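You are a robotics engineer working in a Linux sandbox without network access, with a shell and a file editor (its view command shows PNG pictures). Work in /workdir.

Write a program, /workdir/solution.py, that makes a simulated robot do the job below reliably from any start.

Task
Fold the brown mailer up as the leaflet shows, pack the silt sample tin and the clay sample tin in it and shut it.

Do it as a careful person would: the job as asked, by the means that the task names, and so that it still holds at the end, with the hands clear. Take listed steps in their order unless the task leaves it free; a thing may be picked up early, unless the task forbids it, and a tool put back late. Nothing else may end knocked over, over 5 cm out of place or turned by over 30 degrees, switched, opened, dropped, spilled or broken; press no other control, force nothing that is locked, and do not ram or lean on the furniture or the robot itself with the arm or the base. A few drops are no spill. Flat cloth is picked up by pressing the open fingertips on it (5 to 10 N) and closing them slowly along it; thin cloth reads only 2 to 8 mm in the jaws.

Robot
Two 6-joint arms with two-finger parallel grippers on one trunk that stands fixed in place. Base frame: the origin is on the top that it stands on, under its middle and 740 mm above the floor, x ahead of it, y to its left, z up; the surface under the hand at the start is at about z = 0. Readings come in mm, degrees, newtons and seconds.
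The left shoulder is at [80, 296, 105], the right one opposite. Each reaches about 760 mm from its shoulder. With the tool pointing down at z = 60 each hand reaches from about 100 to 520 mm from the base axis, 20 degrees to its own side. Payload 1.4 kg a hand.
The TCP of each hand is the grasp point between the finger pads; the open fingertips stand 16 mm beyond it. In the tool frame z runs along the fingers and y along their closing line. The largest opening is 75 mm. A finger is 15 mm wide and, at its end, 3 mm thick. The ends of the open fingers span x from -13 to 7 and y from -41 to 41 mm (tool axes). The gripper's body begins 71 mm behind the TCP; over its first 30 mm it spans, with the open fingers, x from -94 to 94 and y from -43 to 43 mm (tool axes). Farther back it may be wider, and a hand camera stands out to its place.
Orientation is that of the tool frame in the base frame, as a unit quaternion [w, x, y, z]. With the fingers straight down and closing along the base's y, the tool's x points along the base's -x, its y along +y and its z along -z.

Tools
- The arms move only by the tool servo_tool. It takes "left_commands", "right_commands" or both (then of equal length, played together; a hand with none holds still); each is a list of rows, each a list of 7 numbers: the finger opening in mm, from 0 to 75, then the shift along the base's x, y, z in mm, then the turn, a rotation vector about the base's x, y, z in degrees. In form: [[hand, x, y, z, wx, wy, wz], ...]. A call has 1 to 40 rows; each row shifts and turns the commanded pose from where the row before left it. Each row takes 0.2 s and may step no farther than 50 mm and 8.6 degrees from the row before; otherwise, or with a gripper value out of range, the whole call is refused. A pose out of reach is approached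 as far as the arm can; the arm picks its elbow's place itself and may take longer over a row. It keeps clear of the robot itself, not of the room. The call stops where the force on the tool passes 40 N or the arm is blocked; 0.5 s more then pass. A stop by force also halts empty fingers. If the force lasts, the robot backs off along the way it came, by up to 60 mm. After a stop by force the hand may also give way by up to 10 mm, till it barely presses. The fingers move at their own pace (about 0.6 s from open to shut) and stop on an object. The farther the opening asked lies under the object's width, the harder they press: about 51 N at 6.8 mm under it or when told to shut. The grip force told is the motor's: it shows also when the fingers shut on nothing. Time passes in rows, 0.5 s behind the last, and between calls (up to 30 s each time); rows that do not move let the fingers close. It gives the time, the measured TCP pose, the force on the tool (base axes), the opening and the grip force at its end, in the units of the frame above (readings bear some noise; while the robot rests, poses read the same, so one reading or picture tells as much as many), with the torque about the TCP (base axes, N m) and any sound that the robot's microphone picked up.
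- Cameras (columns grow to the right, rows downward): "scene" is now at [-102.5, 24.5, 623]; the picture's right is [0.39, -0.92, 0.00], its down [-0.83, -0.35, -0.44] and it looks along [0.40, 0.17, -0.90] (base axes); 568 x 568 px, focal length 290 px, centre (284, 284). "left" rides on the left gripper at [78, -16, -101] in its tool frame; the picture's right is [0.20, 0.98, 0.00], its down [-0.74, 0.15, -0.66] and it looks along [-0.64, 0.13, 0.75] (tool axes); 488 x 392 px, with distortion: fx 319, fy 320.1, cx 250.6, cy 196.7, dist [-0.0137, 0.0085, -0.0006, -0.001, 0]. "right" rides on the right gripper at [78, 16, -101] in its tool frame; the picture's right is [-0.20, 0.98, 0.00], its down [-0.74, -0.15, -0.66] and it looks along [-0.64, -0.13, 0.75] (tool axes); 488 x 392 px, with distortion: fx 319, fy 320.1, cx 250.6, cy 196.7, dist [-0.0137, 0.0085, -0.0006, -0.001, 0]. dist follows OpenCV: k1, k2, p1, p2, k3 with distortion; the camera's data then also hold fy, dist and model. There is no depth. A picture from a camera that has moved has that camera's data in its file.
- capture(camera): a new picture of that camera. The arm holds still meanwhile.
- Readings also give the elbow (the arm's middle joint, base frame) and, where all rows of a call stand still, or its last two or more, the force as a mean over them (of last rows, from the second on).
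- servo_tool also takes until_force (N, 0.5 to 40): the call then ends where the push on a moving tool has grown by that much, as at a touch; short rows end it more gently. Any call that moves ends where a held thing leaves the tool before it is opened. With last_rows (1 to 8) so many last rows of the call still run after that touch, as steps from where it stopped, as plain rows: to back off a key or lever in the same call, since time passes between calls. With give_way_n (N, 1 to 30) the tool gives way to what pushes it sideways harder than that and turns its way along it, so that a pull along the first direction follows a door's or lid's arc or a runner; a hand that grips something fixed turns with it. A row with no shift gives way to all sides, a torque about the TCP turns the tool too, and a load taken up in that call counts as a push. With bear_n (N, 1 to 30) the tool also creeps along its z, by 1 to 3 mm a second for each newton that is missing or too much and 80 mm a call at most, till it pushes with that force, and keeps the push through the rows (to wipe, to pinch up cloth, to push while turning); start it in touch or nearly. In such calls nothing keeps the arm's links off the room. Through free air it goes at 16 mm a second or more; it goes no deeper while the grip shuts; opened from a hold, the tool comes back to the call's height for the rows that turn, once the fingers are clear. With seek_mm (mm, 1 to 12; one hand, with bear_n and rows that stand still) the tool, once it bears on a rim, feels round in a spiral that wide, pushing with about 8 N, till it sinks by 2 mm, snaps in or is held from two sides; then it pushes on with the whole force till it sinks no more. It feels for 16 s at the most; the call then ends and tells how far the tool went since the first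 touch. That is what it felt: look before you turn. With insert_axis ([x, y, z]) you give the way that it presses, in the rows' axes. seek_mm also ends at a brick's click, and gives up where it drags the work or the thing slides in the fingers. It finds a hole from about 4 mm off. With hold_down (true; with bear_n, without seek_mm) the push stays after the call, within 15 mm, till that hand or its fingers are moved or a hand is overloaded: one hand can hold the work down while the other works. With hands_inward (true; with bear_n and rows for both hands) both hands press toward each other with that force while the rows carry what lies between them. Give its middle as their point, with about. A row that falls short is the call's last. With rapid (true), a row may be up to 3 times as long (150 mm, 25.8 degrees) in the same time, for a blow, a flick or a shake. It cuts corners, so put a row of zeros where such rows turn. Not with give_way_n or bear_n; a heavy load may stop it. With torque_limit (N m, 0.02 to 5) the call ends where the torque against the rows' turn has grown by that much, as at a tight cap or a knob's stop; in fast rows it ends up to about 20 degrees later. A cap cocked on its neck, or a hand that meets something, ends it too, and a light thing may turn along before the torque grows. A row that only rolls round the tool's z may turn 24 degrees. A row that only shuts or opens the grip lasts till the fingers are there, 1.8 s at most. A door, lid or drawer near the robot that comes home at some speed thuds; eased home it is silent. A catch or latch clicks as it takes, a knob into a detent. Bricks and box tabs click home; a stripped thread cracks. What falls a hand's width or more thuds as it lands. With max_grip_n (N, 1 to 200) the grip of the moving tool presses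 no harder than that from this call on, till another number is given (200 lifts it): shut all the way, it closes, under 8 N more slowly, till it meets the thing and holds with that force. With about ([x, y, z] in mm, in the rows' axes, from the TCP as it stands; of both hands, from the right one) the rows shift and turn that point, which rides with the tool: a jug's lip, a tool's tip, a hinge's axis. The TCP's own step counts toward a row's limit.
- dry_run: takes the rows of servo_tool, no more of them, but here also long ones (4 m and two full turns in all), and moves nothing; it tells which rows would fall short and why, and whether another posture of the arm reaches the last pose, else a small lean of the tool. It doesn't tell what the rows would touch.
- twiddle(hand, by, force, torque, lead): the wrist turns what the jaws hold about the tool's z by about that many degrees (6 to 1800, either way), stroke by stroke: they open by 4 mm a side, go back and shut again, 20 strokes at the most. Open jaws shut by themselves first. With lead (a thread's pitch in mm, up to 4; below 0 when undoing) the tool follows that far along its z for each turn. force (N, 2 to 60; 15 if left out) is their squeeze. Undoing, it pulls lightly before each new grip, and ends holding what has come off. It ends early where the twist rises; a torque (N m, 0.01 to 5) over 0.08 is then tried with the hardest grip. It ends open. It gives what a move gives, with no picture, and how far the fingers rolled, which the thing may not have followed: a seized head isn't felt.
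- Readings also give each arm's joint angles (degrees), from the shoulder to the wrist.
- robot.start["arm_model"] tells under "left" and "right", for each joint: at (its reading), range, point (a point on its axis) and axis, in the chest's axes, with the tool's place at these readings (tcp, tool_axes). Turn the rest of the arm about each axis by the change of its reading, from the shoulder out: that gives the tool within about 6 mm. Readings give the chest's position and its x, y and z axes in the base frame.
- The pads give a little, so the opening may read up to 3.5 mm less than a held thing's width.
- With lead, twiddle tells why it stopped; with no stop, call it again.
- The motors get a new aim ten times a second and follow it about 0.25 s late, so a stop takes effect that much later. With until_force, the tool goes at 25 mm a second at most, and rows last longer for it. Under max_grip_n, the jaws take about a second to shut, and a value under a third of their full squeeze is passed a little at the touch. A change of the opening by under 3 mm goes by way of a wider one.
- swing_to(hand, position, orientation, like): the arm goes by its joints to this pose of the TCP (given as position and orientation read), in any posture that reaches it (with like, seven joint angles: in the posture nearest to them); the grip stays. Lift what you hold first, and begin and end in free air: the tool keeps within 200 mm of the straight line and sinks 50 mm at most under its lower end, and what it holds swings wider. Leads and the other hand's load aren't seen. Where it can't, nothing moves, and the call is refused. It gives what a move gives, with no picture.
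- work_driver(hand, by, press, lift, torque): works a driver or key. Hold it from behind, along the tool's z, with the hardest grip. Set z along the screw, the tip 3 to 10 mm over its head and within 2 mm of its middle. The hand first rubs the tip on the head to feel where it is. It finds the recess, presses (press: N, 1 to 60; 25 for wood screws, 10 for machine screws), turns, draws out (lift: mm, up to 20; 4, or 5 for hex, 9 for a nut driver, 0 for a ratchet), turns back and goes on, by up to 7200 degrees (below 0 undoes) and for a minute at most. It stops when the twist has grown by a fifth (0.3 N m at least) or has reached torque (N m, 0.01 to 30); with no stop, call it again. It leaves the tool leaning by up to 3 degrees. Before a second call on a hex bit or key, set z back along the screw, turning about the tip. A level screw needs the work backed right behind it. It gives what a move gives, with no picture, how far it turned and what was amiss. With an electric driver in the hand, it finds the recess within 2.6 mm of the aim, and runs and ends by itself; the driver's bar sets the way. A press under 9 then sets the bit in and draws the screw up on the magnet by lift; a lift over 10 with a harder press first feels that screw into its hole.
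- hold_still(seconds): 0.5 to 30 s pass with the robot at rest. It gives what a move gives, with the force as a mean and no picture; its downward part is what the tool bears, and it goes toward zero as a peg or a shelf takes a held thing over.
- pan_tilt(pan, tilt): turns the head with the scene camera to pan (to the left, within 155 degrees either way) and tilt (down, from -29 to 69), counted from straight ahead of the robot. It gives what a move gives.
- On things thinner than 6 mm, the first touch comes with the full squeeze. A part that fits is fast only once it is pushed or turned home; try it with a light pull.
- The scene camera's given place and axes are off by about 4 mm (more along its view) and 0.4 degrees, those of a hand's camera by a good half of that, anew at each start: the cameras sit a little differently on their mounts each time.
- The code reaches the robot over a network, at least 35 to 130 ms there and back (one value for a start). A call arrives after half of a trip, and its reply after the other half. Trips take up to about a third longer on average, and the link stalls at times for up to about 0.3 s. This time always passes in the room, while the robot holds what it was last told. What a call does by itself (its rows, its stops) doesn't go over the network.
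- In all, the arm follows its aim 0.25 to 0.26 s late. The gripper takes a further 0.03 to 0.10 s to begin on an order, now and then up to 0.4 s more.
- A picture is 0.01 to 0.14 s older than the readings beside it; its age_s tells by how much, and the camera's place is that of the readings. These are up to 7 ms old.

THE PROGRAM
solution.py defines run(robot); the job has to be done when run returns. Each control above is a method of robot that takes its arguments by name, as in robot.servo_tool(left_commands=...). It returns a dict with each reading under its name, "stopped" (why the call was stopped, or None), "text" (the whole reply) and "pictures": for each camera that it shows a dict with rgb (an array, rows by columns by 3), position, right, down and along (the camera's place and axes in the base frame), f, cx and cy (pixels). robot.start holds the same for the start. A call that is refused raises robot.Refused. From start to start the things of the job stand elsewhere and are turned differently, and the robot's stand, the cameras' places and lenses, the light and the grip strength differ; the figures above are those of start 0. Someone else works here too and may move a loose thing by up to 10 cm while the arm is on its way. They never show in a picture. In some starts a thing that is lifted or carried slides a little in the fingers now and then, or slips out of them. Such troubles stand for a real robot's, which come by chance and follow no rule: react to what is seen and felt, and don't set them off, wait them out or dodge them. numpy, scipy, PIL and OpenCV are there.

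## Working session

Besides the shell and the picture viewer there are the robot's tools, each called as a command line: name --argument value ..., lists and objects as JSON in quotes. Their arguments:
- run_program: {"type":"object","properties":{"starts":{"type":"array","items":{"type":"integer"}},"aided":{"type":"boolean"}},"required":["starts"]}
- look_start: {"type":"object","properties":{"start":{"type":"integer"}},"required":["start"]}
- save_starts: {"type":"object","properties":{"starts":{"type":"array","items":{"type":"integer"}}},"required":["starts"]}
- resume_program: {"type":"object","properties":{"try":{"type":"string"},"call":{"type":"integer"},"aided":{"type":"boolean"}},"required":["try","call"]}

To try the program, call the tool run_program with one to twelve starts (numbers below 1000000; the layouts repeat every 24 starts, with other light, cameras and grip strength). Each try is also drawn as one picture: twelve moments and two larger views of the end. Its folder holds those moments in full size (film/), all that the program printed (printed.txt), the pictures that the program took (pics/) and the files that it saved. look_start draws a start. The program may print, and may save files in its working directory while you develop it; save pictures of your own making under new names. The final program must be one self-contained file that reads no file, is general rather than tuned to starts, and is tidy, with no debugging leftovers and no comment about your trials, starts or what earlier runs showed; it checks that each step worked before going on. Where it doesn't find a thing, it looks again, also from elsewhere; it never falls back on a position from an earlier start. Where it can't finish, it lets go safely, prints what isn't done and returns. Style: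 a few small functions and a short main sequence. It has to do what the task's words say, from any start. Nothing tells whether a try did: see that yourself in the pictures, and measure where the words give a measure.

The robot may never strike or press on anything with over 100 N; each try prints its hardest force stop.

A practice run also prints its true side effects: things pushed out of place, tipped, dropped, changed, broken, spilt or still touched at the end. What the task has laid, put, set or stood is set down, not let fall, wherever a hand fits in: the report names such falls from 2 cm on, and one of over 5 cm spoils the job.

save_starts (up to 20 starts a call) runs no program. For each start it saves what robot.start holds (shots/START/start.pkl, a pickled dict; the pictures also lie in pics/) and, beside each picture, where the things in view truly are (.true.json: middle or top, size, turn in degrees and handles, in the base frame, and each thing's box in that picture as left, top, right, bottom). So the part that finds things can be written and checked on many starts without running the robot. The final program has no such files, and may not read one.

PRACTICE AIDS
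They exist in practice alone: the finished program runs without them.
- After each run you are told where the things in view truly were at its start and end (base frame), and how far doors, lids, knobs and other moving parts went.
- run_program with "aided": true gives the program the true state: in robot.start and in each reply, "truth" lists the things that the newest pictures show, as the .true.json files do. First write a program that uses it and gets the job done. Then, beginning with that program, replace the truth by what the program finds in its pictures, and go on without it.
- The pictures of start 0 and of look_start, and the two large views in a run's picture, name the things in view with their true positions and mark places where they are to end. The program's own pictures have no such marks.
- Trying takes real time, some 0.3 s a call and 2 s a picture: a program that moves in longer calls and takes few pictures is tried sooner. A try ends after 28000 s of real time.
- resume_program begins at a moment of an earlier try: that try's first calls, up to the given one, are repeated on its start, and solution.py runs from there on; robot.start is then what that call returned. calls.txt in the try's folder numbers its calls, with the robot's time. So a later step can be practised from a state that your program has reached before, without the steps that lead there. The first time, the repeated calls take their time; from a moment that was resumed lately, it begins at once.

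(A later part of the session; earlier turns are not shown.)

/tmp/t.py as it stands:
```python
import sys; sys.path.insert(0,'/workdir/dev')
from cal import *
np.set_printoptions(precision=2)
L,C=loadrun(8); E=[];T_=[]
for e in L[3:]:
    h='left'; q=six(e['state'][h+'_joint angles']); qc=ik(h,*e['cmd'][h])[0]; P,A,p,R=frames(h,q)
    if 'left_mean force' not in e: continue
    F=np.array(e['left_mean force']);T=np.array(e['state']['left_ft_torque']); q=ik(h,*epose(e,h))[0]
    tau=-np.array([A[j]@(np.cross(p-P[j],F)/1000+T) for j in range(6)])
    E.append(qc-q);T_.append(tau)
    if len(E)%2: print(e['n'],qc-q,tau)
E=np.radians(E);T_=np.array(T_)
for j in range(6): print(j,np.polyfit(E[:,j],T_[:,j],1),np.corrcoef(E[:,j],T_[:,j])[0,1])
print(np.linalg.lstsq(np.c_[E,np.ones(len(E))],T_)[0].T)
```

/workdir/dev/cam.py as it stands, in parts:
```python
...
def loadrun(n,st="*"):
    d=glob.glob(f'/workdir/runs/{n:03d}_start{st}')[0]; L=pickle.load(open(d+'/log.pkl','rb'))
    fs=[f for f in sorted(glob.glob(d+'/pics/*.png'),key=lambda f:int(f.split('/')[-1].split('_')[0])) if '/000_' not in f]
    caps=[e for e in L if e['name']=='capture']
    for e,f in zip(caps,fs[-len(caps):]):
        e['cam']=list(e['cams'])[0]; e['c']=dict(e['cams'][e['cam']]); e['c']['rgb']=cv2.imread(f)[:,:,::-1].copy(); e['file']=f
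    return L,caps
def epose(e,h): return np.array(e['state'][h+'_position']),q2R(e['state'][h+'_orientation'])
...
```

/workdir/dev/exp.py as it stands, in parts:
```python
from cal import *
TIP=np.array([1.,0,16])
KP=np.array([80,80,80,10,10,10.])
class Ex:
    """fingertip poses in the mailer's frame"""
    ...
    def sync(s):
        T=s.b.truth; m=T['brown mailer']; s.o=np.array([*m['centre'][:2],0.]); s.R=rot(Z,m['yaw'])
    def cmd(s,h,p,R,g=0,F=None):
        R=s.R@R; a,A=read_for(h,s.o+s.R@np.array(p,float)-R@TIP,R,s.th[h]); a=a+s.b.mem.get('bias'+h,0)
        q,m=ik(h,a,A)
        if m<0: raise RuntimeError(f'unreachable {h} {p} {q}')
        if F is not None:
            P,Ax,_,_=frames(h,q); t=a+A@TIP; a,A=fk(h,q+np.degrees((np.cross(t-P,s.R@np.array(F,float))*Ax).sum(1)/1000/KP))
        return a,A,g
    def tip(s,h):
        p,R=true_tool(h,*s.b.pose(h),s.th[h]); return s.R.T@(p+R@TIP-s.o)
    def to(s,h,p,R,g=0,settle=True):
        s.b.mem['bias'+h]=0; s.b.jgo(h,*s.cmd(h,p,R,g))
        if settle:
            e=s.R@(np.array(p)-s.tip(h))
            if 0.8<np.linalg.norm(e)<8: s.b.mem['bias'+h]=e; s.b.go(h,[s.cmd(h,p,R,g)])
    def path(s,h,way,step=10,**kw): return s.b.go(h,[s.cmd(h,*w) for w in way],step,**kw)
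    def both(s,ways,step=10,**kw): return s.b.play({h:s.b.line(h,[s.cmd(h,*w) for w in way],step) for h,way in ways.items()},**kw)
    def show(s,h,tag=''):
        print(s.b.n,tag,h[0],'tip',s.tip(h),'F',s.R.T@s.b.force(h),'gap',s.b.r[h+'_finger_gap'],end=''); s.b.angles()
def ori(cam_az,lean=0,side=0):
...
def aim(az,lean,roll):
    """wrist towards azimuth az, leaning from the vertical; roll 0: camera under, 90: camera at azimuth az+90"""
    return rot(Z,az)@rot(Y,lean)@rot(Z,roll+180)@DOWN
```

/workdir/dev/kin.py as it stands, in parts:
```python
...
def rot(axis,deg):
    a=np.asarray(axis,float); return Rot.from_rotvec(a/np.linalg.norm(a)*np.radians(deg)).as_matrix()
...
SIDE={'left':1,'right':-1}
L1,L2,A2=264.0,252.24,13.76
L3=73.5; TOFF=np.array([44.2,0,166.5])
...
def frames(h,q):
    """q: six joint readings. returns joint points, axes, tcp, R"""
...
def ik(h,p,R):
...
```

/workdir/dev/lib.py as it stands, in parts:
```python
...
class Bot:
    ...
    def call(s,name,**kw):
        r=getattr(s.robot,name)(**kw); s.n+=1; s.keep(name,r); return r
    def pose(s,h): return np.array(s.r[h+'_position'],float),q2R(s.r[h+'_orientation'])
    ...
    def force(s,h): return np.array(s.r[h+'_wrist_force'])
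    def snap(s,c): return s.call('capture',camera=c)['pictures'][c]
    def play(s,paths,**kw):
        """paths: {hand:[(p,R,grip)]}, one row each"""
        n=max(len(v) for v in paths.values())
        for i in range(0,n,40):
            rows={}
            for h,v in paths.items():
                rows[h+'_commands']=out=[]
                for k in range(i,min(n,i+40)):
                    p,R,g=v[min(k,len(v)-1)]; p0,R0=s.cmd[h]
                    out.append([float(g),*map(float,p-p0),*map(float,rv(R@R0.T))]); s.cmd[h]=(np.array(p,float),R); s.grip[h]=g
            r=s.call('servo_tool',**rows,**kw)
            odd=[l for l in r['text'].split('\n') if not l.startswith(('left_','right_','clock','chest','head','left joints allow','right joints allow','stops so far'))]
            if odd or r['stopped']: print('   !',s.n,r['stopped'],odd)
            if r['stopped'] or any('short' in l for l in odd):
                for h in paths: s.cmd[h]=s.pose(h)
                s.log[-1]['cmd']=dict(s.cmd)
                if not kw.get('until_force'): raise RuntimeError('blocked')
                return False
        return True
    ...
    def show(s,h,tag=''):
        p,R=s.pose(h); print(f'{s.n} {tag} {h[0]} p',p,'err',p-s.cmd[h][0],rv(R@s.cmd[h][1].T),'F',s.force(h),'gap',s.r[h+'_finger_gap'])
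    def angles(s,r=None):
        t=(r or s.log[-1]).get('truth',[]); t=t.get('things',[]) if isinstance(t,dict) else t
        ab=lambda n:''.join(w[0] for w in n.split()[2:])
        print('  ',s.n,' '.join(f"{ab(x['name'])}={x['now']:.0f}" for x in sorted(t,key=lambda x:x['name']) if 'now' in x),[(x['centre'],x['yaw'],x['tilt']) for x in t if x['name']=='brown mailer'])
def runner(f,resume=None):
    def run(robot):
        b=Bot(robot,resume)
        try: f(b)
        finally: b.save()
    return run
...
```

run_program --starts '[18]' --aided true

```text
start 18: the program crashed; ended at 53 s after 42 calls; force stops 1, the hardest at 40 N; side effects: none; picture: runs/009_start18/film.png
truly, at the start (base frame, mm): brown mailer middle [149.0, 2.0, 2.0], turned -61.0 degrees; silt sample tin middle [273.0, 283.0, 12.0], turned -64.0 degrees; brown mailer inside top [152.0, 4.0, 3.0], turned -61.0 degrees; clay sample tin middle [274.0, -199.0, 12.0], turned -17.0 degrees; brown mailer tuck flap middle [357.0, 117.0, 2.0], turned to -0.0 degrees (shut 90.0, open 0.0); brown mailer left lid wing middle [244.0, 165.0, 2.0], turned to 0.0 degrees (shut 90.0, open 0.0); brown mailer right inner wall middle [234.0, -153.0, 2.0], turned to 0.0 degrees (shut 90.0, open 0.0); brown mailer lid middle [290.0, 80.0, 2.0], turned to -0.0 degrees (shut 90.0, open 0.0); brown mailer right wall top middle [220.0, -126.0, 2.0], turned to 0.0 degrees (shut 90.0, open 0.0); mailer leaflet middle [522.0, 22.0, 133.0], turned -93.0 degrees; brown mailer right back ear middle [271.0, -54.0, 2.0], turned to 0.0 degrees (shut 90.0, open 0.0); brown mailer right outer wall middle [205.0, -99.0, 2.0], turned to -0.0 degrees (shut 90.0, open 0.0); brown mailer left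 back ear middle [167.0, 136.0, 2.0], turned to 0.0 degrees (shut 90.0, open 0.0); brown mailer right lid wing middle [338.0, -5.0, 2.0], turned to 0.0 degrees (shut 90.0, open 0.0); brown mailer back wall middle [220.0, 42.0, 2.0], turned to -0.0 degrees (shut 90.0, open 0.0); brown mailer right front ear middle [131.0, -131.0, 2.0], turned to -0.0 degrees (shut 90.0, open 0.0)
truly, at the end (base frame, mm): brown mailer middle [149.0, 2.0, 2.0], turned -61.0 degrees; silt sample tin middle [273.0, 283.0, 12.0], turned -64.0 degrees; brown mailer inside top [152.0, 4.0, 3.0], turned -61.0 degrees; clay sample tin middle [274.0, -199.0, 12.0], turned -17.0 degrees; brown mailer tuck flap middle [357.0, 117.0, 2.0], turned to -0.0 degrees (shut 90.0, open 0.0); brown mailer left lid wing middle [244.0, 165.0, 2.0], turned to 0.0 degrees (shut 90.0, open 0.0); brown mailer lid middle [290.0, 80.0, 2.0], turned to -0.0 degrees (shut 90.0, open 0.0); brown mailer left back ear middle [167.0, 136.0, 2.0], turned to 0.0 degrees (shut 90.0, open 0.0); brown mailer right lid wing middle [338.0, -5.0, 2.0], turned to 0.0 degrees (shut 90.0, open 0.0); brown mailer right inner wall middle [234.0, -153.0, 2.0], turned to 0.0 degrees (shut 90.0, open 0.0); brown mailer back wall middle [220.0, 42.0, 2.0], turned to -0.0 degrees (shut 90.0, open 0.0); mailer leaflet middle [522.0, 22.0, 133.0], turned -93.0 degrees; brown mailer right wall top middle [220.0, -126.0, 2.0], turned to 0.0 degrees (shut 90.0, open 0.0); brown mailer right back ear middle [271.0, -54.0, 2.0], turned to 0.0 degrees (shut 90.0, open 0.0); brown mailer right outer wall middle [205.0, -99.0, 2.0], turned to -0.0 degrees (shut 90.0, open 0.0); brown mailer left outer wall middle [93.0, 104.0, 2.0], turned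 to -0.0 degrees (shut 90.0, open 0.0)
truly, parts that move: brown mailer tuck flap turns from 90 (shut) to 0 (open) degrees: -0 at the start, -0 to -0 on the way, -0 at the end; brown mailer left lid wing turns from 90 (shut) to 0 (open) degrees: 0 at the start, 0 to 0 on the way, 0 at the end; brown mailer right inner wall turns from 90 (shut) to 0 (open) degrees: 0 at the start, 0 to 0 on the way, 0 at the end; brown mailer lid turns from 90 (shut) to 0 (open) degrees: -0 at the start, -0 to -0 on the way, -0 at the end; brown mailer right wall top turns from 90 (shut) to 0 (open) degrees: 0 at the start, 0 to 0 on the way, 0 at the end; brown mailer right back ear turns from 90 (shut) to 0 (open) degrees: 0 at the start, 0 to 0 on the way, 0 at the end; brown mailer right outer wall turns from 90 (shut) to 0 (open) degrees: -0 at the start, -0 to -0 on the way, -0 at the end; brown mailer left back ear turns from 90 (shut) to 0 (open) degrees: 0 at the start, 0 to 0 on the way, 0 at the end
l=-0 rbe=0 riw=0 rlw=0 tf=-0 [([149.0, 2.0, 2.0], -61.0, 0)]
27 [0, 0, 3] l tip [330.3 200.6  -2.1] F [-1.3 -1.3 10.2] gap 0.0   27 bw=-0 lbe=0 liw=0 llw=0 low=-0 lwt=0 l=-0 rbe=0 riw=0 rlw=0 tf=-0 [([149.0, 2.0, 2.0], -61.0, 0)]
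28 [0, 0, 0] l tip [330.3 200.7  -1.6] F [-2.9 -0.6  2.1] gap 0.0   28 bw=-0 lbe=0 liw=0 llw=0 low=-0 lwt=0 l=-0 rbe=0 riw=0 rlw=0 tf=-0 [([149.0, 2.0, 2.0], -61.0, 0)]
38 touch l tip [381.  239.3  -0.9] F [-3.9  1.3  7.5] gap 0.0   38 bw=-0 lbe=0 llw=0 low=-0 l=-0 rbe=0 riw=0 rlw=0 row=-0 rwt=0 tf=-0 [([149.0, 2.0, 2.0], -61.0, 0)]
39 [0, 0, 2] l tip [382.4 238.6  -1.5] F [-10.2   3.3  13.5] gap 0.0   39 bw=-0 lbe=0 llw=0 low=-0 l=-0 rbe=0 riw=0 rlw=0 row=-0 rwt=0 tf=-0 [([149.0, 2.0, 2.0], -61.0, 0)]
40 [0, 0, 4] l tip [385.2 238.1  -1.7] F [-11.2   4.7  17.3] gap 0.0   40 bw=-0 lbe=0 llw=0 low=-0 l=-0 rbe=0 riw=0 rlw=0 row=-0 rwt=0 tf=-0 [([149.0, 2.0, 2.0], -61.0, 0)]
41 [0, 0, 6] l tip [386.9 237.2  -2.3] F [-12.8   6.4  17. ] gap 0.0   41 bw=-0 lbe=0 llw=0 low=-0 l=-0 rbe=0 riw=0 rlw=0 row=-0 rwt=0 tf=-0 [([149.0, 2.0, 2.0], -61.0, 0)]
   ! 42 stopped in row 2 (left hand): the force on the tool passed its limit at 40 N (the readings are from after the stop); the commanded pose is now the measured one ['stopped in row 2 (left hand): the force on the tool passed its limit at 40 N (the readings are from after the stop); the commanded pose is now the measured one']
Traceback (most recent call last):
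  File "/workdir/dev/lib.py", line 84, in run
    try: f(b)
         ~^^^
  File "solution.py", line 9, in main
    x.path(h,[(p+R@d,R,0)]*4); x.show(h,d)
    ~~~~~~^^^^^^^^^^^^^^^^^^^
  File "/workdir/dev/exp.py", line 24, in path
    def path(s,h,way,step=10,**kw): return s.b.go(h,[s.cmd(h,*w) for w in way],step,**kw)
                                           ~~~~~~^^^^^^^^^^^^^^^^^^^^^^^^^^^^^^^^^^^^^^^^
  File "/workdir/dev/lib.py", line 64, in go
    def go(s,h,way,step=25,turn=7,**kw): return s.play({h:s.line(h,way,step,turn)},**kw)
                                                ~~~~~~^^^^^^^^^^^^^^^^^^^^^^^^^^^^^^^^^^
  File "/workdir/dev/lib.py", line 54, in play
    if not kw.get('until_force'): raise RuntimeError('blocked')
                                  ^^^^^^^^^^^^^^^^^^^^^^^^^^^^^
RuntimeError: blocked
```

```bash
cd /workdir; sed -i 's/loadrun(8)/loadrun(9)/' /tmp/t.py; python3 /tmp/t.py
```

```text
12 [ 0.14  0.34  0.28 -0.63  0.34 -0.19] [-0.2   2.24  1.93 -0.07 -0.05 -0.03]
14 [-0.03  0.7   0.61 -1.31  0.12 -0.26] [-0.39  5.05  3.89 -0.54 -0.17 -0.07]
16 [-0.39  1.12  0.44  1.2   1.37 -1.01] [-1.22  5.78  5.32  0.24  0.3  -0.14]
18 [ 0.2   0.81  0.24 -2.35 -0.04  0.26] [-0.01  4.08  2.26 -1.07 -0.24 -0.05]
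20 [-0.02  0.6   0.75 -1.47 -0.   -0.36] [-0.93  5.01  4.22 -0.18  0.05 -0.04]
22 [-0.22  0.9   0.25 -2.38  3.18 -2.02] [-1.85  5.25  3.61 -0.91  0.8  -0.31]
24 [ 0.23  1.07  0.19 -0.22 -0.97  0.64] [-0.09  4.99  4.39 -0.01 -0.41  0.05]
26 [-0.09  1.03  0.21 -0.9  -0.09 -0.44] [-0.75  4.61  3.32 -0.64 -0.01 -0.11]
28 [ 0.07  0.42 -0.24  0.05  0.13 -0.42] [-0.32  0.53 -0.26 -0.63  0.15 -0.12]
40 [ 0.46  0.73  0.11 -0.3   1.07  0.42] [ 1.14  4.26  1.35 -0.23  0.26  0.02]
0 [204.24  -0.54] 0.9034868061495211
1 [258.69   0.74] 0.6963944865197229
2 [285.02   1.41] 0.8035300688075512
3 [18.93 -0.13] 0.8088981019923568
4 [16.66 -0.08] 0.954075443175174
5 [ 8.55 -0.03] 0.9088471522132721
[[-41.33 -38.25 -48.94  -1.41  34.09 103.01   0.62]
 [174.84 253.26 245.5    6.9    4.31 -37.01  -0.71]
 [124.09 210.14 277.03  19.69 -37.44 -87.04  -1.26]
 [ 39.02  -5.66  44.38  19.98   0.12  -2.55  -0.32]
 [ 33.94   0.1   -2.67   3.05   8.85 -20.34  -0.07]
 [  6.36  -0.59   5.12   1.55   0.6    7.72  -0.03]]
```

```bash
cd /workdir; cut -c1-72 runs/009_start18/printed.txt | head -19; python3 - <<'E'
import sys; sys.path.insert(0,'/workdir/dev')
from cal import *
np.set_printoptions(precision=2)
L,C=loadrun(9)
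for e in L[11:29]:
    h='left'; qc=ik(h,*e['cmd'][h])[0]; q=ik(h,*epose(e,h))[0]; P,A,p,R=frames(h,q)
    F=np.array(e['state']['left_wrist_force']);T=np.array(e['state']['left_ft_torque'])
    print(e['n'],qc-q,-np.array([A[j]@(np.cross(p-P[j],F)/1000+T) for j in range(6)]),T)
E
```

```text
11 touch l tip [330.2 200.1  -1.7] F [ 0.8 -0.9  3.5] gap 0.0   11 bw=-0
12 [0, 0, 2] l tip [330.3 200.5  -1.9] F [ 1.2 -1.1  9. ] gap 0.0   12 b
13 [0, 0, 4] l tip [330.  200.1  -2.2] F [ 3.3 -2.2 14.1] gap 0.0   13 b
14 [0, 0, 6] l tip [330.  200.3  -2.5] F [ 1.6 -1.8 18. ] gap 0.0   14 b
15 [8, 0, 6] l tip [329.8 201.5  -2.7] F [ 2.  -5.1 20.9] gap 0.0   15 b
16 [16, 0, 6] l tip [327.3 202.7  -3.2] F [ 2.3 -5.3 21.3] gap 0.0   16 
17 [0, 0, 6] l tip [330.  200.4  -2.6] F [ 1.3 -0.5 17.5] gap 0.0   17 b
18 [-8, 0, 6] l tip [330.  198.7  -2.2] F [-1.4  1.  15.4] gap 0.0   18 
19 [-16, 0, 6] l tip [330.1 197.8  -1.8] F [-1.6  2.  10.3] gap 0.0   19
20 [0, 0, 6] l tip [330.1 200.7  -2.3] F [ 2.  -4.5 16.9] gap 0.0   20 b
21 [0, 8, 6] l tip [330.8 201.3  -2.5] F [-1.8 -3.6 18.6] gap 0.0   21 b
22 [0, 16, 6] l tip [331.4 201.8  -2.6] F [-1.6 -6.3 18.5] gap 0.0   22 
23 [0, 0, 6] l tip [329.9 200.7  -2.3] F [ 2.2 -2.4 18.6] gap 0.0   23 b
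24 [0, -8, 6] l tip [328.9 198.9  -2.4] F [ 4.  -2.1 17.1] gap 0.0   24 
25 [0, -16, 6] l tip [328.2 198.2  -2.4] F [ 4.5  0.8 16.9] gap 0.0   25
26 [0, 0, 6] l tip [330.  200.5  -2.4] F [-1.1 -2.4 16.6] gap 0.0   26 b
27 [0, 0, 3] l tip [330.3 200.6  -2.1] F [-1.3 -1.3 10.2] gap 0.0   27 b
28 [0, 0, 0] l tip [330.3 200.7  -1.6] F [-2.9 -0.6  2.1] gap 0.0   28 b
38 touch l tip [381.  239.3  -0.9] F [-3.9  1.3  7.5] gap 0.0   38 bw=-0
11 [ 0.05  0.18  0.05 -0.25  0.34 -0.13] [-0.18  1.05  1.    0.08 -0.    0.01] [ 0.   -0.02 -0.01]
12 [ 0.14  0.34  0.28 -0.63  0.34 -0.19] [-0.16  2.53  2.08 -0.16 -0.09 -0.03] [-0.01  0.02  0.03]
13 [-0.01  0.53  0.44 -0.97  0.23 -0.24] [-0.28  4.11  3.78  0.13 -0.15  0.02] [-0.04  0.02  0.02]
14 [-0.03  0.7   0.61 -1.31  0.12 -0.26] [-0.31  5.01  3.89 -0.5  -0.22 -0.05] [-0.02  0.01  0.04]
15 [-0.19  0.71  0.84 -0.17  0.62 -0.66] [-1.21  5.96  5.12 -0.1   0.19 -0.09] [-0.01 -0.05  0.  ]
16 [-0.39  1.12  0.44  1.2   1.37 -1.01] [-1.18  6.08  5.46  0.13  0.25 -0.14] [-0.03 -0.09  0.05]
17 [ 0.02  0.83  0.44 -1.17  0.23 -0.06] [ 0.    4.85  3.6  -0.6  -0.4  -0.01] [-0.02 -0.04  0.02]
18 [ 0.2   0.81  0.24 -2.35 -0.04  0.26] [ 0.14  4.21  2.29 -1.12 -0.34 -0.04] [-0.15 -0.17  0.  ]
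19 [ 0.21  0.64  0.15 -3.7  -0.85  0.36] [ 0.42  2.69  1.07 -1.12 -0.38 -0.03] [-0.1  -0.08  0.02]
20 [-0.02  0.6   0.75 -1.47 -0.   -0.36] [-1.07  4.86  4.19 -0.08  0.14 -0.06] [ 0.01 -0.03 -0.02]
21 [-0.13  0.98  0.26 -1.65  1.55 -1.29] [-1.13  5.02  3.2  -1.1   0.33 -0.22] [-0.03 -0.05  0.02]
22 [-0.22  0.9   0.25 -2.38  3.18 -2.02] [-1.87  5.1   3.48 -0.9   0.82 -0.31] [-0.02 -0.05  0.01]
23 [ 0.17  0.88  0.43 -1.22  0.44  0.1 ] [-0.45  5.22  4.26 -0.35 -0.15 -0.02] [-0.03  0.03  0.01]
24 [ 0.23  1.07  0.19 -0.22 -0.97  0.64] [-0.17  4.97  4.61  0.2  -0.36  0.05] [-0.04  0.    0.03]
25 [ 0.27  0.8   0.45  0.14 -2.76  1.41] [ 0.58  4.88  4.37  0.09 -0.97  0.26] [-0.01 -0.06 -0.06]
26 [-0.09  1.03  0.21 -0.9  -0.09 -0.44] [-0.75  4.5   2.98 -0.86  0.   -0.13] [ 0.02 -0.08  0.01]
27 [-0.01  0.65  0.08 -0.5   0.01 -0.35] [-0.43  2.72  1.62 -0.68  0.01 -0.13] [ 0.02 -0.06  0.04]
28 [ 0.07  0.42 -0.24  0.05  0.13 -0.42] [-0.41  0.4  -0.4  -0.65  0.22 -0.14] [ 0.   -0.05  0.02]
```

```bash
cd /workdir; sed -i 's/KP=np.array(\[80,80,80,10,10,10.\])/KP=np.array([250,330,330,17,17,9.])/' dev/exp.py; python3 - <<'E'
s=open('/workdir/dev/exp.py').read()
s=s.replace("TIP=np.array([1.,0,16])","TIP=np.array([1.,0,14.2])")
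s=s.replace("""        print(s.b.n,tag,h[0],'tip',s.tip(h),'F',s.R.T@s.b.force(h),'gap',s.b.r[h+'_finger_gap'],end=''); s.b.angles()""","""        print(s.b.n,tag,h[0],s.tip(h),'F',s.spring(h),end=''); s.b.angles(only=s.only)
    only=None
    def spring(s,h):
        p,R=s.b.pose(h); q=ik(h,p,R)[0]; P,A,_,_=frames(h,q); J=np.cross(A,p+R@TIP-P)/1000; d=np.radians(ik(h,*s.b.cmd[h])[0]-q)
        return s.R.T@np.linalg.lstsq(J/KP[:,None],d)[0]""")
open('/workdir/dev/exp.py','w').write(s)
s=open('/workdir/dev/lib.py').read()
s=s.replace("def angles(s,r=None):","def angles(s,r=None,only=None):").replace("print('  ',s.n,' '.join(","print(' ',' '.join(").replace("if 'now' in x),[(x['centre'],x['yaw'],x['tilt']) for x in t if x['name']=='brown mailer'])","if 'now' in x and (ab(x['name']) in only if only else abs(x['now'])>.5)),*[f\"@{x['centre'][0]:.0f},{x['centre'][1]:.0f},{x['centre'][2]:.0f} {x['yaw']:.0f} t{x['tilt']}\" for x in t if x['name']=='brown mailer'])")
open('/workdir/dev/lib.py','w').write(s)
E
cat > solution.py <<'E'
import sys; sys.path.insert(0,'/workdir/dev')
from exp import *
def main(b):
    b.call('pan_tilt',pan=0,tilt=64)
    x=Ex(b); O={'left':aim(165,25,0),'right':aim(-25,25,0)}; P={h:np.array([-110*SIDE[h],0,3.]) for h in H}; F=[0,0,-4]
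    for h in H: x.to(h,P[h]+[0,0,50],O[h],0); x.to(h,P[h]+[0,0,6],O[h],0)
    x.both({h:[(P[h],O[h],0),(P[h],O[h],0,F)] for h in H},step=4)
    for h in H: x.show(h)
    Rg=x.R.T@rot(Z,-90); og=x.R.T@(np.array([155,0,0])-x.o); G={h:og+Rg@P[h] for h in H}; C=dict(G)
    for k in range(3):
        x.both({h:[(C[h],O[h],0,F)] for h in H},step=4)
        for h in H: x.show(h); e=G[h]-x.tip(h); e[2]=0; C[h]=C[h]+e*.8
    x.both({h:[(G[h],O[h],0),(G[h]+[0,0,4],O[h],0),(G[h]+[0,0,40],O[h],0)] for h in H}); b.snap('scene'); b.angles(); x.sync()
    h='right'; R=aim(0,35,-90); x.to(h,[150,0,60],R); x.to(h,[215,0,40],R)
    h='left'; R=aim(195,25,0); x.to(h,[-20,0,40],R); x.to(h,[-20,0,8],R); x.path(h,[([-20,0,3],R),([-20,0,3],R,0,[0,0,-10])],4); x.show(h)
    h='right'; R=aim(0,35,-90); x.to(h,[215,0,6],R); x.path(h,[([213,0,1.5],R),([212,0,0],R,0,[0,0,-1])],2); x.show(h); b.snap(h); b.snap('scene')
    for u in (206,203,200,197):
        x.path(h,[([u,0,0],R,0,[0,0,-1])],2); x.show(h)
    b.snap(h)
run=runner(main)
E
```

```text
(no output)
```

run_program --starts '[18]' --aided true

```text
start 18: the program crashed; ended at 5 s after 2 calls; force stops 0; side effects: none; picture: runs/010_start18/film.png
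truly, at the start (base frame, mm): brown mailer middle [149.0, 2.0, 2.0], turned -61.0 degrees; silt sample tin middle [273.0, 283.0, 12.0], turned -64.0 degrees; brown mailer inside top [152.0, 4.0, 3.0], turned -61.0 degrees; clay sample tin middle [274.0, -199.0, 12.0], turned -17.0 degrees; brown mailer tuck flap middle [357.0, 117.0, 2.0], turned to -0.0 degrees (shut 90.0, open 0.0); brown mailer left lid wing middle [244.0, 165.0, 2.0], turned to 0.0 degrees (shut 90.0, open 0.0); brown mailer right inner wall middle [234.0, -153.0, 2.0], turned to 0.0 degrees (shut 90.0, open 0.0); brown mailer lid middle [290.0, 80.0, 2.0], turned to -0.0 degrees (shut 90.0, open 0.0); brown mailer right wall top middle [220.0, -126.0, 2.0], turned to 0.0 degrees (shut 90.0, open 0.0); mailer leaflet middle [522.0, 22.0, 133.0], turned -93.0 degrees; brown mailer right back ear middle [271.0, -54.0, 2.0], turned to 0.0 degrees (shut 90.0, open 0.0); brown mailer right outer wall middle [205.0, -99.0, 2.0], turned to -0.0 degrees (shut 90.0, open 0.0); brown mailer left back ear middle [167.0, 136.0, 2.0], turned to 0.0 degrees (shut 90.0, open 0.0); brown mailer right lid wing middle [338.0, -5.0, 2.0], turned to 0.0 degrees (shut 90.0, open 0.0); brown mailer back wall middle [220.0, 42.0, 2.0], turned to -0.0 degrees (shut 90.0, open 0.0); brown mailer right front ear middle [131.0, -131.0, 2.0], turned to -0.0 degrees (shut 90.0, open 0.0)
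truly, at the end (base frame, mm): brown mailer middle [149.0, 2.0, 2.0], turned -61.0 degrees; brown mailer inside top [152.0, 4.0, 3.0], turned -61.0 degrees; clay sample tin middle [274.0, -199.0, 12.0], turned -17.0 degrees; brown mailer left outer wall middle [93.0, 104.0, 2.0], turned to -0.0 degrees (shut 90.0, open 0.0); brown mailer left wall top middle [78.0, 131.0, 2.0], turned to 0.0 degrees (shut 90.0, open 0.0); brown mailer left inner wall middle [64.0, 158.0, 2.0], turned to 0.0 degrees (shut 90.0, open 0.0); brown mailer left front ear middle [26.0, 59.0, 2.0], turned to -0.0 degrees (shut 90.0, open 0.0); brown mailer back wall middle [220.0, 42.0, 2.0], turned to -0.0 degrees (shut 90.0, open 0.0); brown mailer front wall middle [78.0, -37.0, 2.0], turned to 0.0 degrees (shut 90.0, open 0.0); brown mailer lid middle [290.0, 80.0, 2.0], turned to -0.0 degrees (shut 90.0, open 0.0); brown mailer right outer wall middle [205.0, -99.0, 2.0], turned to -0.0 degrees (shut 90.0, open 0.0); brown mailer right back ear middle [271.0, -54.0, 2.0], turned to 0.0 degrees (shut 90.0, open 0.0); brown mailer right front ear middle [131.0, -131.0, 2.0], turned to -0.0 degrees (shut 90.0, open 0.0); brown mailer right inner wall middle [234.0, -153.0, 2.0], turned to 0.0 degrees (shut 90.0, open 0.0); brown mailer tuck flap middle [357.0, 117.0, 2.0], turned to -0.0 degrees (shut 90.0, open 0.0); brown mailer right wall top middle [220.0, -126.0, 2.0], turned to 0.0 degrees (shut 90.0, open 0.0)
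truly, parts that move: brown mailer tuck flap turns from 90 (shut) to 0 (open) degrees: -0 at the start, -0 to -0 on the way, -0 at the end; brown mailer left lid wing turns from 90 (shut) to 0 (open) degrees: 0 at the start, 0 to 0 on the way, 0 at the end; brown mailer right inner wall turns from 90 (shut) to 0 (open) degrees: 0 at the start, 0 to 0 on the way, 0 at the end; brown mailer lid turns from 90 (shut) to 0 (open) degrees: -0 at the start, -0 to -0 on the way, -0 at the end; brown mailer right wall top turns from 90 (shut) to 0 (open) degrees: 0 at the start, 0 to 0 on the way, 0 at the end; brown mailer right back ear turns from 90 (shut) to 0 (open) degrees: 0 at the start, 0 to 0 on the way, 0 at the end; brown mailer right outer wall turns from 90 (shut) to 0 (open) degrees: -0 at the start, -0 to -0 on the way, -0 at the end; brown mailer left back ear turns from 90 (shut) to 0 (open) degrees: 0 at the start, 0 to 0 on the way, 0 at the end
   ! 2 None ["left hand out of reach, approached as far as the arm can: row 14 (row 14: the arm would meet the robot's body; short by 6.0 mm and 1.0 degrees)"]
Traceback (most recent call last):
  File "/workdir/dev/lib.py", line 84, in run
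    try: f(b)
         ~^^^
  File "solution.py", line 6, in main
    for h in H: x.to(h,P[h]+[0,0,50],O[h],0); x.to(h,P[h]+[0,0,6],O[h],0)
                ~~~~^^^^^^^^^^^^^^^^^^^^^^^^
  File "/workdir/dev/exp.py", line 20, in to
    s.b.mem['bias'+h]=0; s.b.jgo(h,*s.cmd(h,p,R,g))
                         ~~~~~~~^^^^^^^^^^^^^^^^^^^
  File "/workdir/dev/lib.py", line 74, in jgo
    def jgo(s,h,p,R,g=None): return s.play({h:s.jline(h,np.array(p,float),R,g)})
                                    ~~~~~~^^^^^^^^^^^^^^^^^^^^^^^^^^^^^^^^^^^^^^
  File "/workdir/dev/lib.py", line 54, in play
    if not kw.get('until_force'): raise RuntimeError('blocked')
                                  ^^^^^^^^^^^^^^^^^^^^^^^^^^^^^
RuntimeError: blocked
```

```bash
cd /workdir; python3 dev/mont.py -c 4 -s 0.9
```

```text
/workdir/runs/010_start18 0Traceback (most recent call last):
  File "/workdir/dev/mont.py", line 21, in <module>
    print(d,len(fs)); mont(fs,a.o,a.c,a.s,crop=eval(a.k) if a.k else None)
                      ~~~~^^^^^^^^^^^^^^^^^^^^^^^^^^^^^^^^^^^^^^^^^^^^^^^^
  File "/workdir/dev/mont.py", line 10, in mont
    w=max(i.width for i in ims);h=max(i.height for i in ims); cols=min(cols,len(ims))
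ValueError: max() iterable argument is empty
```

View /tmp/m.png

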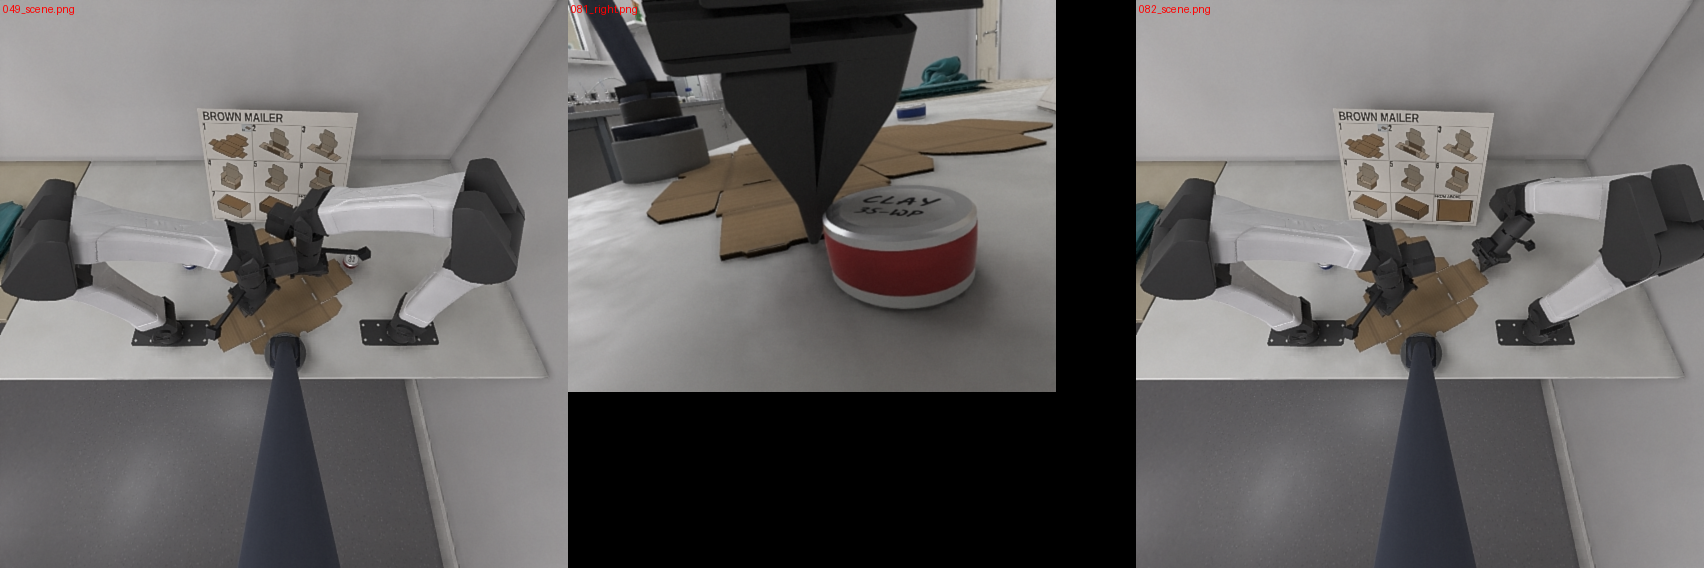

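```bash
cd /workdir; cat > solution.py <<'E'
import sys; sys.path.insert(0,'/workdir/dev')
from exp import *
def main(b):
    rng=np.random.default_rng(int(time.time()*1000)%100000); D=[]; t0=time.time()
    for h in H: b.jgo(h,[330,250*SIDE[h],120],aim(60*SIDE[h]+70*SIDE[h],20,0),0)
    def rand(h,xr,yr,zr):
        while True:
            p=np.array([rng.uniform(*xr),SIDE[h]*rng.uniform(*yr),rng.uniform(*zr)]); R=aim(rng.uniform(0,360),rng.uniform(0,75),rng.uniform(0,360)); q,m=ik(h,p,R)
            if m>3 and abs(q[0])<140: return q
    def rows(h,Q):
        p0,R0=b.cmd[h]; o=[]
        for q in Q:
            p,R=fk(h,q); o.append([0.,*map(float,p-p0),*map(float,rv(R@R0.T))]); p0,R0=p,R
        return o
    while time.time()-t0<420:
        h=H[rng.integers(2)]; o=H[1-H.index(h)]; q0={k:ik(k,*b.cmd[k])[0] for k in H}
        if rng.random()<.45:
            q=rand(h,(-60,260),(-60,330),(10,150)); Q={h:[q0[h]+(q-q0[h])*t for t in np.linspace(0,1,25)[1:]**.7]}
        else:
            qa=rand(o,(130,330),(-40,130),(0,100)); pa=fk(o,qa)[0]; q=rand(h,(pa[0]-90,pa[0]+90),(pa[1]*SIDE[h]-20,pa[1]*SIDE[h]+120),(0,130))
            Q={o:[q0[o]+(qa-q0[o])*min(1,k/6) for k in range(1,27)],h:[q0[h]]*6+[q0[h]+(q-q0[h])*t for t in np.linspace(0,1,21)[1:]**.6]}
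        try: r=b.robot.dry_run(**{k+'_commands':rows(k,v) for k,v in Q.items()})
        except b.robot.Refused as e: continue
        D.append((Q,q0,r['text']))
    pickle.dump(D,open('dry.pkl','wb')); print(len(D))
run=runner(main)
E
```

```text
(no output)
```

run_program --starts '[1]' --aided true

```text
start 1: the program ran to its end; ended at 59 s after 1169 calls; force stops 0; side effects: none; picture: runs/011_start1/film.png
truly, at the start (base frame, mm): brown mailer middle [149.0, 128.0, 2.0], turned 117.0 degrees; silt sample tin middle [187.0, -176.0, 12.0], turned -10.0 degrees; brown mailer inside top [146.0, 126.0, 3.0], turned 117.0 degrees; clay sample tin middle [101.0, 555.0, 12.0], turned 125.0 degrees; brown mailer front wall middle [221.0, 165.0, 2.0], turned to 0.0 degrees (shut 90.0, open 0.0); brown mailer right front ear middle [170.0, 261.0, 2.0], turned to -0.0 degrees (shut 90.0, open 0.0); brown mailer left front ear middle [270.0, 68.0, 2.0], turned to -0.0 degrees (shut 90.0, open 0.0); brown mailer right outer wall middle [96.0, 231.0, 2.0], turned to -0.0 degrees (shut 90.0, open 0.0); brown mailer left inner wall middle [231.0, -30.0, 2.0], turned to 0.0 degrees (shut 90.0, open 0.0); brown mailer right wall top middle [82.0, 258.0, 2.0], turned to 0.0 degrees (shut 90.0, open 0.0); brown mailer right inner wall middle [68.0, 285.0, 2.0], turned to 0.0 degrees (shut 90.0, open 0.0); brown mailer left outer wall middle [203.0, 25.0, 2.0], turned to -0.0 degrees (shut 90.0, open 0.0); brown mailer left wall top middle [217.0, -3.0, 2.0], turned to 0.0 degrees (shut 90.0, open 0.0); brown mailer back wall middle [77.0, 90.0, 2.0], turned to -0.0 degrees (shut 90.0, open 0.0); brown mailer right back ear middle [28.0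, 187.0, 2.0], turned to 0.0 degrees (shut 90.0, open 0.0); brown mailer left back ear middle [128.0, -5.0, 2.0], turned to 0.0 degrees (shut 90.0, open 0.0)
truly, at the end (base frame, mm): brown mailer middle [149.0, 128.0, 2.0], turned 117.0 degrees; silt sample tin middle [187.0, -176.0, 12.0], turned -10.0 degrees; brown mailer inside top [146.0, 126.0, 3.0], turned 117.0 degrees; clay sample tin middle [101.0, 555.0, 12.0], turned 125.0 degrees; brown mailer front wall middle [221.0, 165.0, 2.0], turned to 0.0 degrees (shut 90.0, open 0.0); brown mailer right front ear middle [170.0, 261.0, 2.0], turned to -0.0 degrees (shut 90.0, open 0.0); brown mailer left front ear middle [270.0, 68.0, 2.0], turned to -0.0 degrees (shut 90.0, open 0.0); brown mailer right outer wall middle [96.0, 231.0, 2.0], turned to -0.0 degrees (shut 90.0, open 0.0); brown mailer left inner wall middle [231.0, -30.0, 2.0], turned to 0.0 degrees (shut 90.0, open 0.0); brown mailer right wall top middle [82.0, 258.0, 2.0], turned to 0.0 degrees (shut 90.0, open 0.0); brown mailer left outer wall middle [203.0, 25.0, 2.0], turned to -0.0 degrees (shut 90.0, open 0.0); brown mailer right inner wall middle [68.0, 285.0, 2.0], turned to 0.0 degrees (shut 90.0, open 0.0); brown mailer left wall top middle [217.0, -3.0, 2.0], turned to 0.0 degrees (shut 90.0, open 0.0); brown mailer back wall middle [77.0, 90.0, 2.0], turned to -0.0 degrees (shut 90.0, open 0.0); brown mailer right back ear middle [28.0, 187.0, 2.0], turned to 0.0 degrees (shut 90.0, open 0.0); brown mailer left back ear middle [128.0, -5.0, 2.0], turned to 0.0 degrees (shut 90.0, open 0.0)
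truly, parts that move: brown mailer front wall turns from 90 (shut) to 0 (open) degrees: 0 at the start, 0 to 0 on the way, 0 at the end; brown mailer right front ear turns from 90 (shut) to 0 (open) degrees: -0 at the start, -0 to -0 on the way, -0 at the end; brown mailer left front ear turns from 90 (shut) to 0 (open) degrees: -0 at the start, -0 to -0 on the way, -0 at the end; brown mailer right outer wall turns from 90 (shut) to 0 (open) degrees: -0 at the start, -0 to -0 on the way, -0 at the end; brown mailer left inner wall turns from 90 (shut) to 0 (open) degrees: 0 at the start, 0 to 0 on the way, 0 at the end; brown mailer right wall top turns from 90 (shut) to 0 (open) degrees: 0 at the start, 0 to 0 on the way, 0 at the end; brown mailer right inner wall turns from 90 (shut) to 0 (open) degrees: 0 at the start, 0 to 0 on the way, 0 at the end; brown mailer left outer wall turns from 90 (shut) to 0 (open) degrees: -0 at the start, -0 to -0 on the way, -0 at the end
1167
```

```bash
cd /workdir; python3 -c "
import pickle,glob
D=pickle.load(open(glob.glob('runs/011*/dry.pkl')[0],'rb'))
for d in D[:8]: print(list(d[0]),d[2][:420]);print()
"
```

```text
['right', 'left'] left hand would fall short: row 17, 18, 19, 20, 21, 22, 23, 24, 25, 26 (row 17: the arm would meet the other arm; short by 3.0 mm and 1.0 degrees; no clear posture reaches the last pose from here; it does with the tool turned by [-12.0, 6.0, -7.0] degrees about the base axes)

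['right'] right hand would fall short: row 21, 22, 23, 24 (row 21: the arm would meet the robot's body; short by 6.0 mm and 5.0 degrees; no clear posture reaches the last pose from here; it does with the tool turned by [14.0, 2.0, 5.0] degrees about the base axes)

['left', 'right'] every row is in reach

['right'] every row is in reach

['right', 'left'] left hand would fall short: row 13, 14, 15, 16, 17, 18, 19, 20, 21, 22, 23, 24, 25, 26 (row 13: the arm would meet the other arm; short by 20.0 mm and 5.0 degrees; another posture of the arm reaches the last pose)

['right', 'left'] left hand would fall short: row 20, 21, 22, 23, 24, 25, 26 (row 20: the arm would meet the other arm; short by 9.0 mm and 2.0 degrees; another posture of the arm reaches the last pose)

['right'] every row is in reach

['right', 'left'] every row is in reach
```

```bash
cd /workdir; cat > dev/coll.py <<'E'
from lib import *
def links(h,q):
    s=SIDE[h]; R=rot(Z,-s*q[0]); p=np.array([60,300*s,105.])+R@[20,0,0]; R1=R@rot(Y,q[1]); p2=p+R1@Z*L1; R2=R1@rot(Y,q[2]); p3=p2+R2@rot(Y,-A2)@Z*L2
    R3=R2@rot(Y,q[3]); p4=p3+R3@Z*L3; R4=R3@rot(X,-s*(q[4]-90)); R5=R4@rot(Z,-s*q[5]); M=np.diag([1,s,1.])
    return np.array([[60,300*s,0],p,p,p2,p3,p4,p4+R5@TOFF]),np.array([M,R@M,R1@M,R2@M,R3@M,R4@M,R5@M])
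S0=[(0,0,0,20,45),(0,0,-60,-10,35),(0,0,60,-10,35),(0,0,0,55,40),(1,0,0,0,50)]+[(2,0,0,z,36) for z in (50,100,150,200)]+[(2,0,0,264,50),(3,-50,0,10,42)]+[(3,-60,0,z,33) for z in (60,110,160,205)]+[(4,0,0,0,42),(4,-20,0,35,35),(4,-65,0,73,35),(4,-40,0,73,35),(5,0,0,0,35),(5,0,0,35,32)]+[(6,-44,0,-100,33),(6,-75,20,-68,24),(6,-75,-20,-68,24),(6,-15,20,-68,24),(6,-15,-20,-68,24),(6,-45,0,-45,22),(6,-15,0,-38,22),(6,-12,0,-12,15),(6,0,0,8,8),(6,86,-18,-110,22),(6,45,-12,-108,10),(6,10,-8,-108,10)]
S0=np.array(S0,float); LK=S0[:,0].astype(int)
MAST=np.array([(0,0,25,42)]+[(-z*.2,0,z,27) for z in range(70,600,40)],float)
OWN=np.array([[a>=4 and b<=2 for b in LK] for a in LK]); MOV=LK>=2
def spheres(h,q,S):
    P,R=links(h,q); return P[LK]+np.einsum('nij,nj->ni',R[LK],S[:,:3])
try: SF,MF=pickle.load(open('/workdir/dev/coll.pkl','rb'))
except Exception: pass
def gaps(Q):
    C={h:spheres(h,q,SF) for h,q in Q.items()}; d=lambda a,ra,b,rb:np.linalg.norm(a[:,None]-b[None],axis=2)-ra[:,None]-rb[None]; r=SF[:,3]; o={}
    for h in C: o[h]=min(d(C[h],r,C[h],r)[OWN].min(),d(C[h][MOV],r[MOV],MF[:,:3],MF[:,3]).min())
    if len(C)==2: o['both']=d(C['left'],r,C['right'],r).min()
    return o
if __name__=='__main__':
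    import re,glob
    from scipy.optimize import minimize
    from collections import Counter
    D=sum([pickle.load(open(f,'rb')) for f in glob.glob('/workdir/runs/*/dry.pkl')],[]); A=[];why=Counter()
    for Q,q0,t in D:
        n=len(list(Q.values())[0]); f=sorted((int(a),b) for a,b in re.findall(r'\(row (\d+): ([^;]*)',t)); k=f[0][0]-1 if f else n
        if f: why[f[0][1]]+=1
        def add(i,y):
            L=[links(h,Q[h][i] if h in Q else q0[h]) for h in H]; A.append(([l[0] for l in L],[l[1] for l in L],y))
        if f and 'meet' in f[0][1] and k>=7: add(k,-1)
        for i in (k-1,k-3):
            if i>=6: add(i,1)
    print(why); P=np.array([a[0] for a in A])[:,:,LK]; R=np.array([a[1] for a in A])[:,:,LK]; y=np.array([a[2] for a in A]); n=len(LK); m=len(MAST)
    I,J=np.nonzero(OWN); mi,mj=np.nonzero(np.outer(MOV,np.ones(m))); bi,bj=np.nonzero(np.outer(LK>=2,LK>=0))
    I,J=np.r_[I,I+n,mi,mi+n,bi],np.r_[J,J+n,mj+2*n,mj+2*n,bj+n]
    x0=np.r_[S0[:,1:].ravel(),MAST.ravel()]; N=np.arange(len(y))
    def world(x):
        S=x[:4*n].reshape(n,4); M=x[4*n:].reshape(m,4); C=(P+np.einsum('ahnij,nj->ahni',R,S[:,:3])).reshape(len(y),2*n,3)
        return np.concatenate([C,np.broadcast_to(M[:,:3],(len(y),m,3))],1),np.r_[S[:,3],S[:,3],M[:,3]]
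    x=x0.copy()
    for rnd in range(4):
        C,r=world(x); K=np.array([np.argsort(np.linalg.norm(c[I]-c[J],axis=1)-r[I]-r[J])[:14] for c in C]); i,j=I[K],J[K]
        def f(x):
            C,r=world(x); v=C[N[:,None],i]-C[N[:,None],j]; L=np.linalg.norm(v,axis=2); d=L-r[i]-r[j]; w=np.exp(-(d-d.min(1)[:,None])/1.); g=d.min(1)-np.log(w.sum(1)); w/=w.sum(1)[:,None]
            z=-y*g/2.5; wt=np.where(y<0,2,1); l=np.logaddexp(0,z); dg=wt*-y/2.5/(1+np.exp(-z))/(1+l/3); G=np.zeros_like(C); gr=np.zeros(len(r)); u=(dg[:,None]*w)
            np.add.at(G,(N[:,None],i),u[...,None]*v/L[...,None]); np.add.at(G,(N[:,None],j),-u[...,None]*v/L[...,None]); np.add.at(gr,i,-u); np.add.at(gr,j,-u)
            gS=np.c_[np.einsum('ahnij,ahni->nj',R,G[:,:2*n].reshape(-1,2,n,3)),gr[:n]+gr[n:2*n]]; gM=np.c_[G[:,2*n:].sum(0),gr[2*n:]]; f.g=g
            return (wt*3*np.log1p(l/3)).sum()+((x-x0)**2).sum()/200,np.r_[gS.ravel(),gM.ravel()]+(x-x0)/100
        x=minimize(f,x,jac=True,method='L-BFGS-B',options=dict(maxiter=120)).x; f(x)
        print('hit',np.percentile(f.g[y<0],[50,90,97,100]),'free',np.percentile(f.g[y>0],[0,1,3,10]))
    S=x[:4*n].reshape(n,4); M=x[4*n:].reshape(m,4); pickle.dump((S,M),open('/workdir/dev/coll.pkl','wb')); print(np.c_[LK,S].round().astype(int).tolist(),M.round().astype(int).tolist())
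E
time python3 dev/coll.py
```

```text
Counter({'the arm would meet the other arm': 383, "the arm would meet the robot's body": 227})
hit [-6.1  1.   4.4 34.7] free [-16.4  -7.9  -4.2   0.6]
hit [-6.3  0.8  4.9 35.2] free [-16.4  -7.5  -3.6   0.7]
hit [-6.3  0.8  5.  35.2] free [-16.2  -7.7  -3.7   0.8]
hit [-6.3  0.8  5.  35.2] free [-16.2  -7.7  -3.7   0.8]
[[0, -5, 0, 21, 39], [0, -7, -65, 27, 51], [0, 8, 74, -15, 27], [0, 1, 1, 54, 42], [1, -8, 0, -6, 59], [2, -3, 3, 43, 49], [2, 1, -5, 97, 37], [2, 0, 0, 150, 36], [2, 0, 0, 200, 36], [2, 0, 0, 264, 50], [3, -50, 0, 10, 42], [3, -60, 0, 60, 33], [3, -60, 0, 110, 33], [3, -53, -2, 154, 35], [3, -60, 0, 205, 33], [4, 1, 1, 3, 50], [4, -21, 4, 38, 38], [4, -64, 4, 69, 40], [4, -40, 2, 71, 29], [5, -1, -1, -11, 31], [5, -5, -4, 18, 28], [6, -51, 2, -119, 10], [6, -99, 24, -68, 3], [6, -88, -26, -72, 12], [6, -15, 33, -77, 12], [6, -12, -37, -78, 6], [6, -49, 1, -42, -1], [6, -11, -21, -49, 9], [6, -6, 5, -10, 0], [6, 1, -1, 15, 6], [6, 84, -17, -108, 14], [6, 39, -9, -105, 4], [6, 19, -12, -120, 3]] [[-9, -3, 28, 56], [-14, 0, 70, 27], [-14, 2, 84, 41], [-25, 2, 137, 29], [-40, -4, 189, 28], [-53, -6, 226, 20], [-60, -5, 265, 21], [-69, 1, 307, 20], [-76, 1, 351, 21], [-82, 2, 390, 23], [-86, 0, 430, 27], [-94, 0, 470, 27], [-102, 0, 510, 27], [-110, 0, 550, 27], [-118, 0, 590, 27]]
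real	0m10.290s
user	0m18.523s
sys	0m0.116s
```

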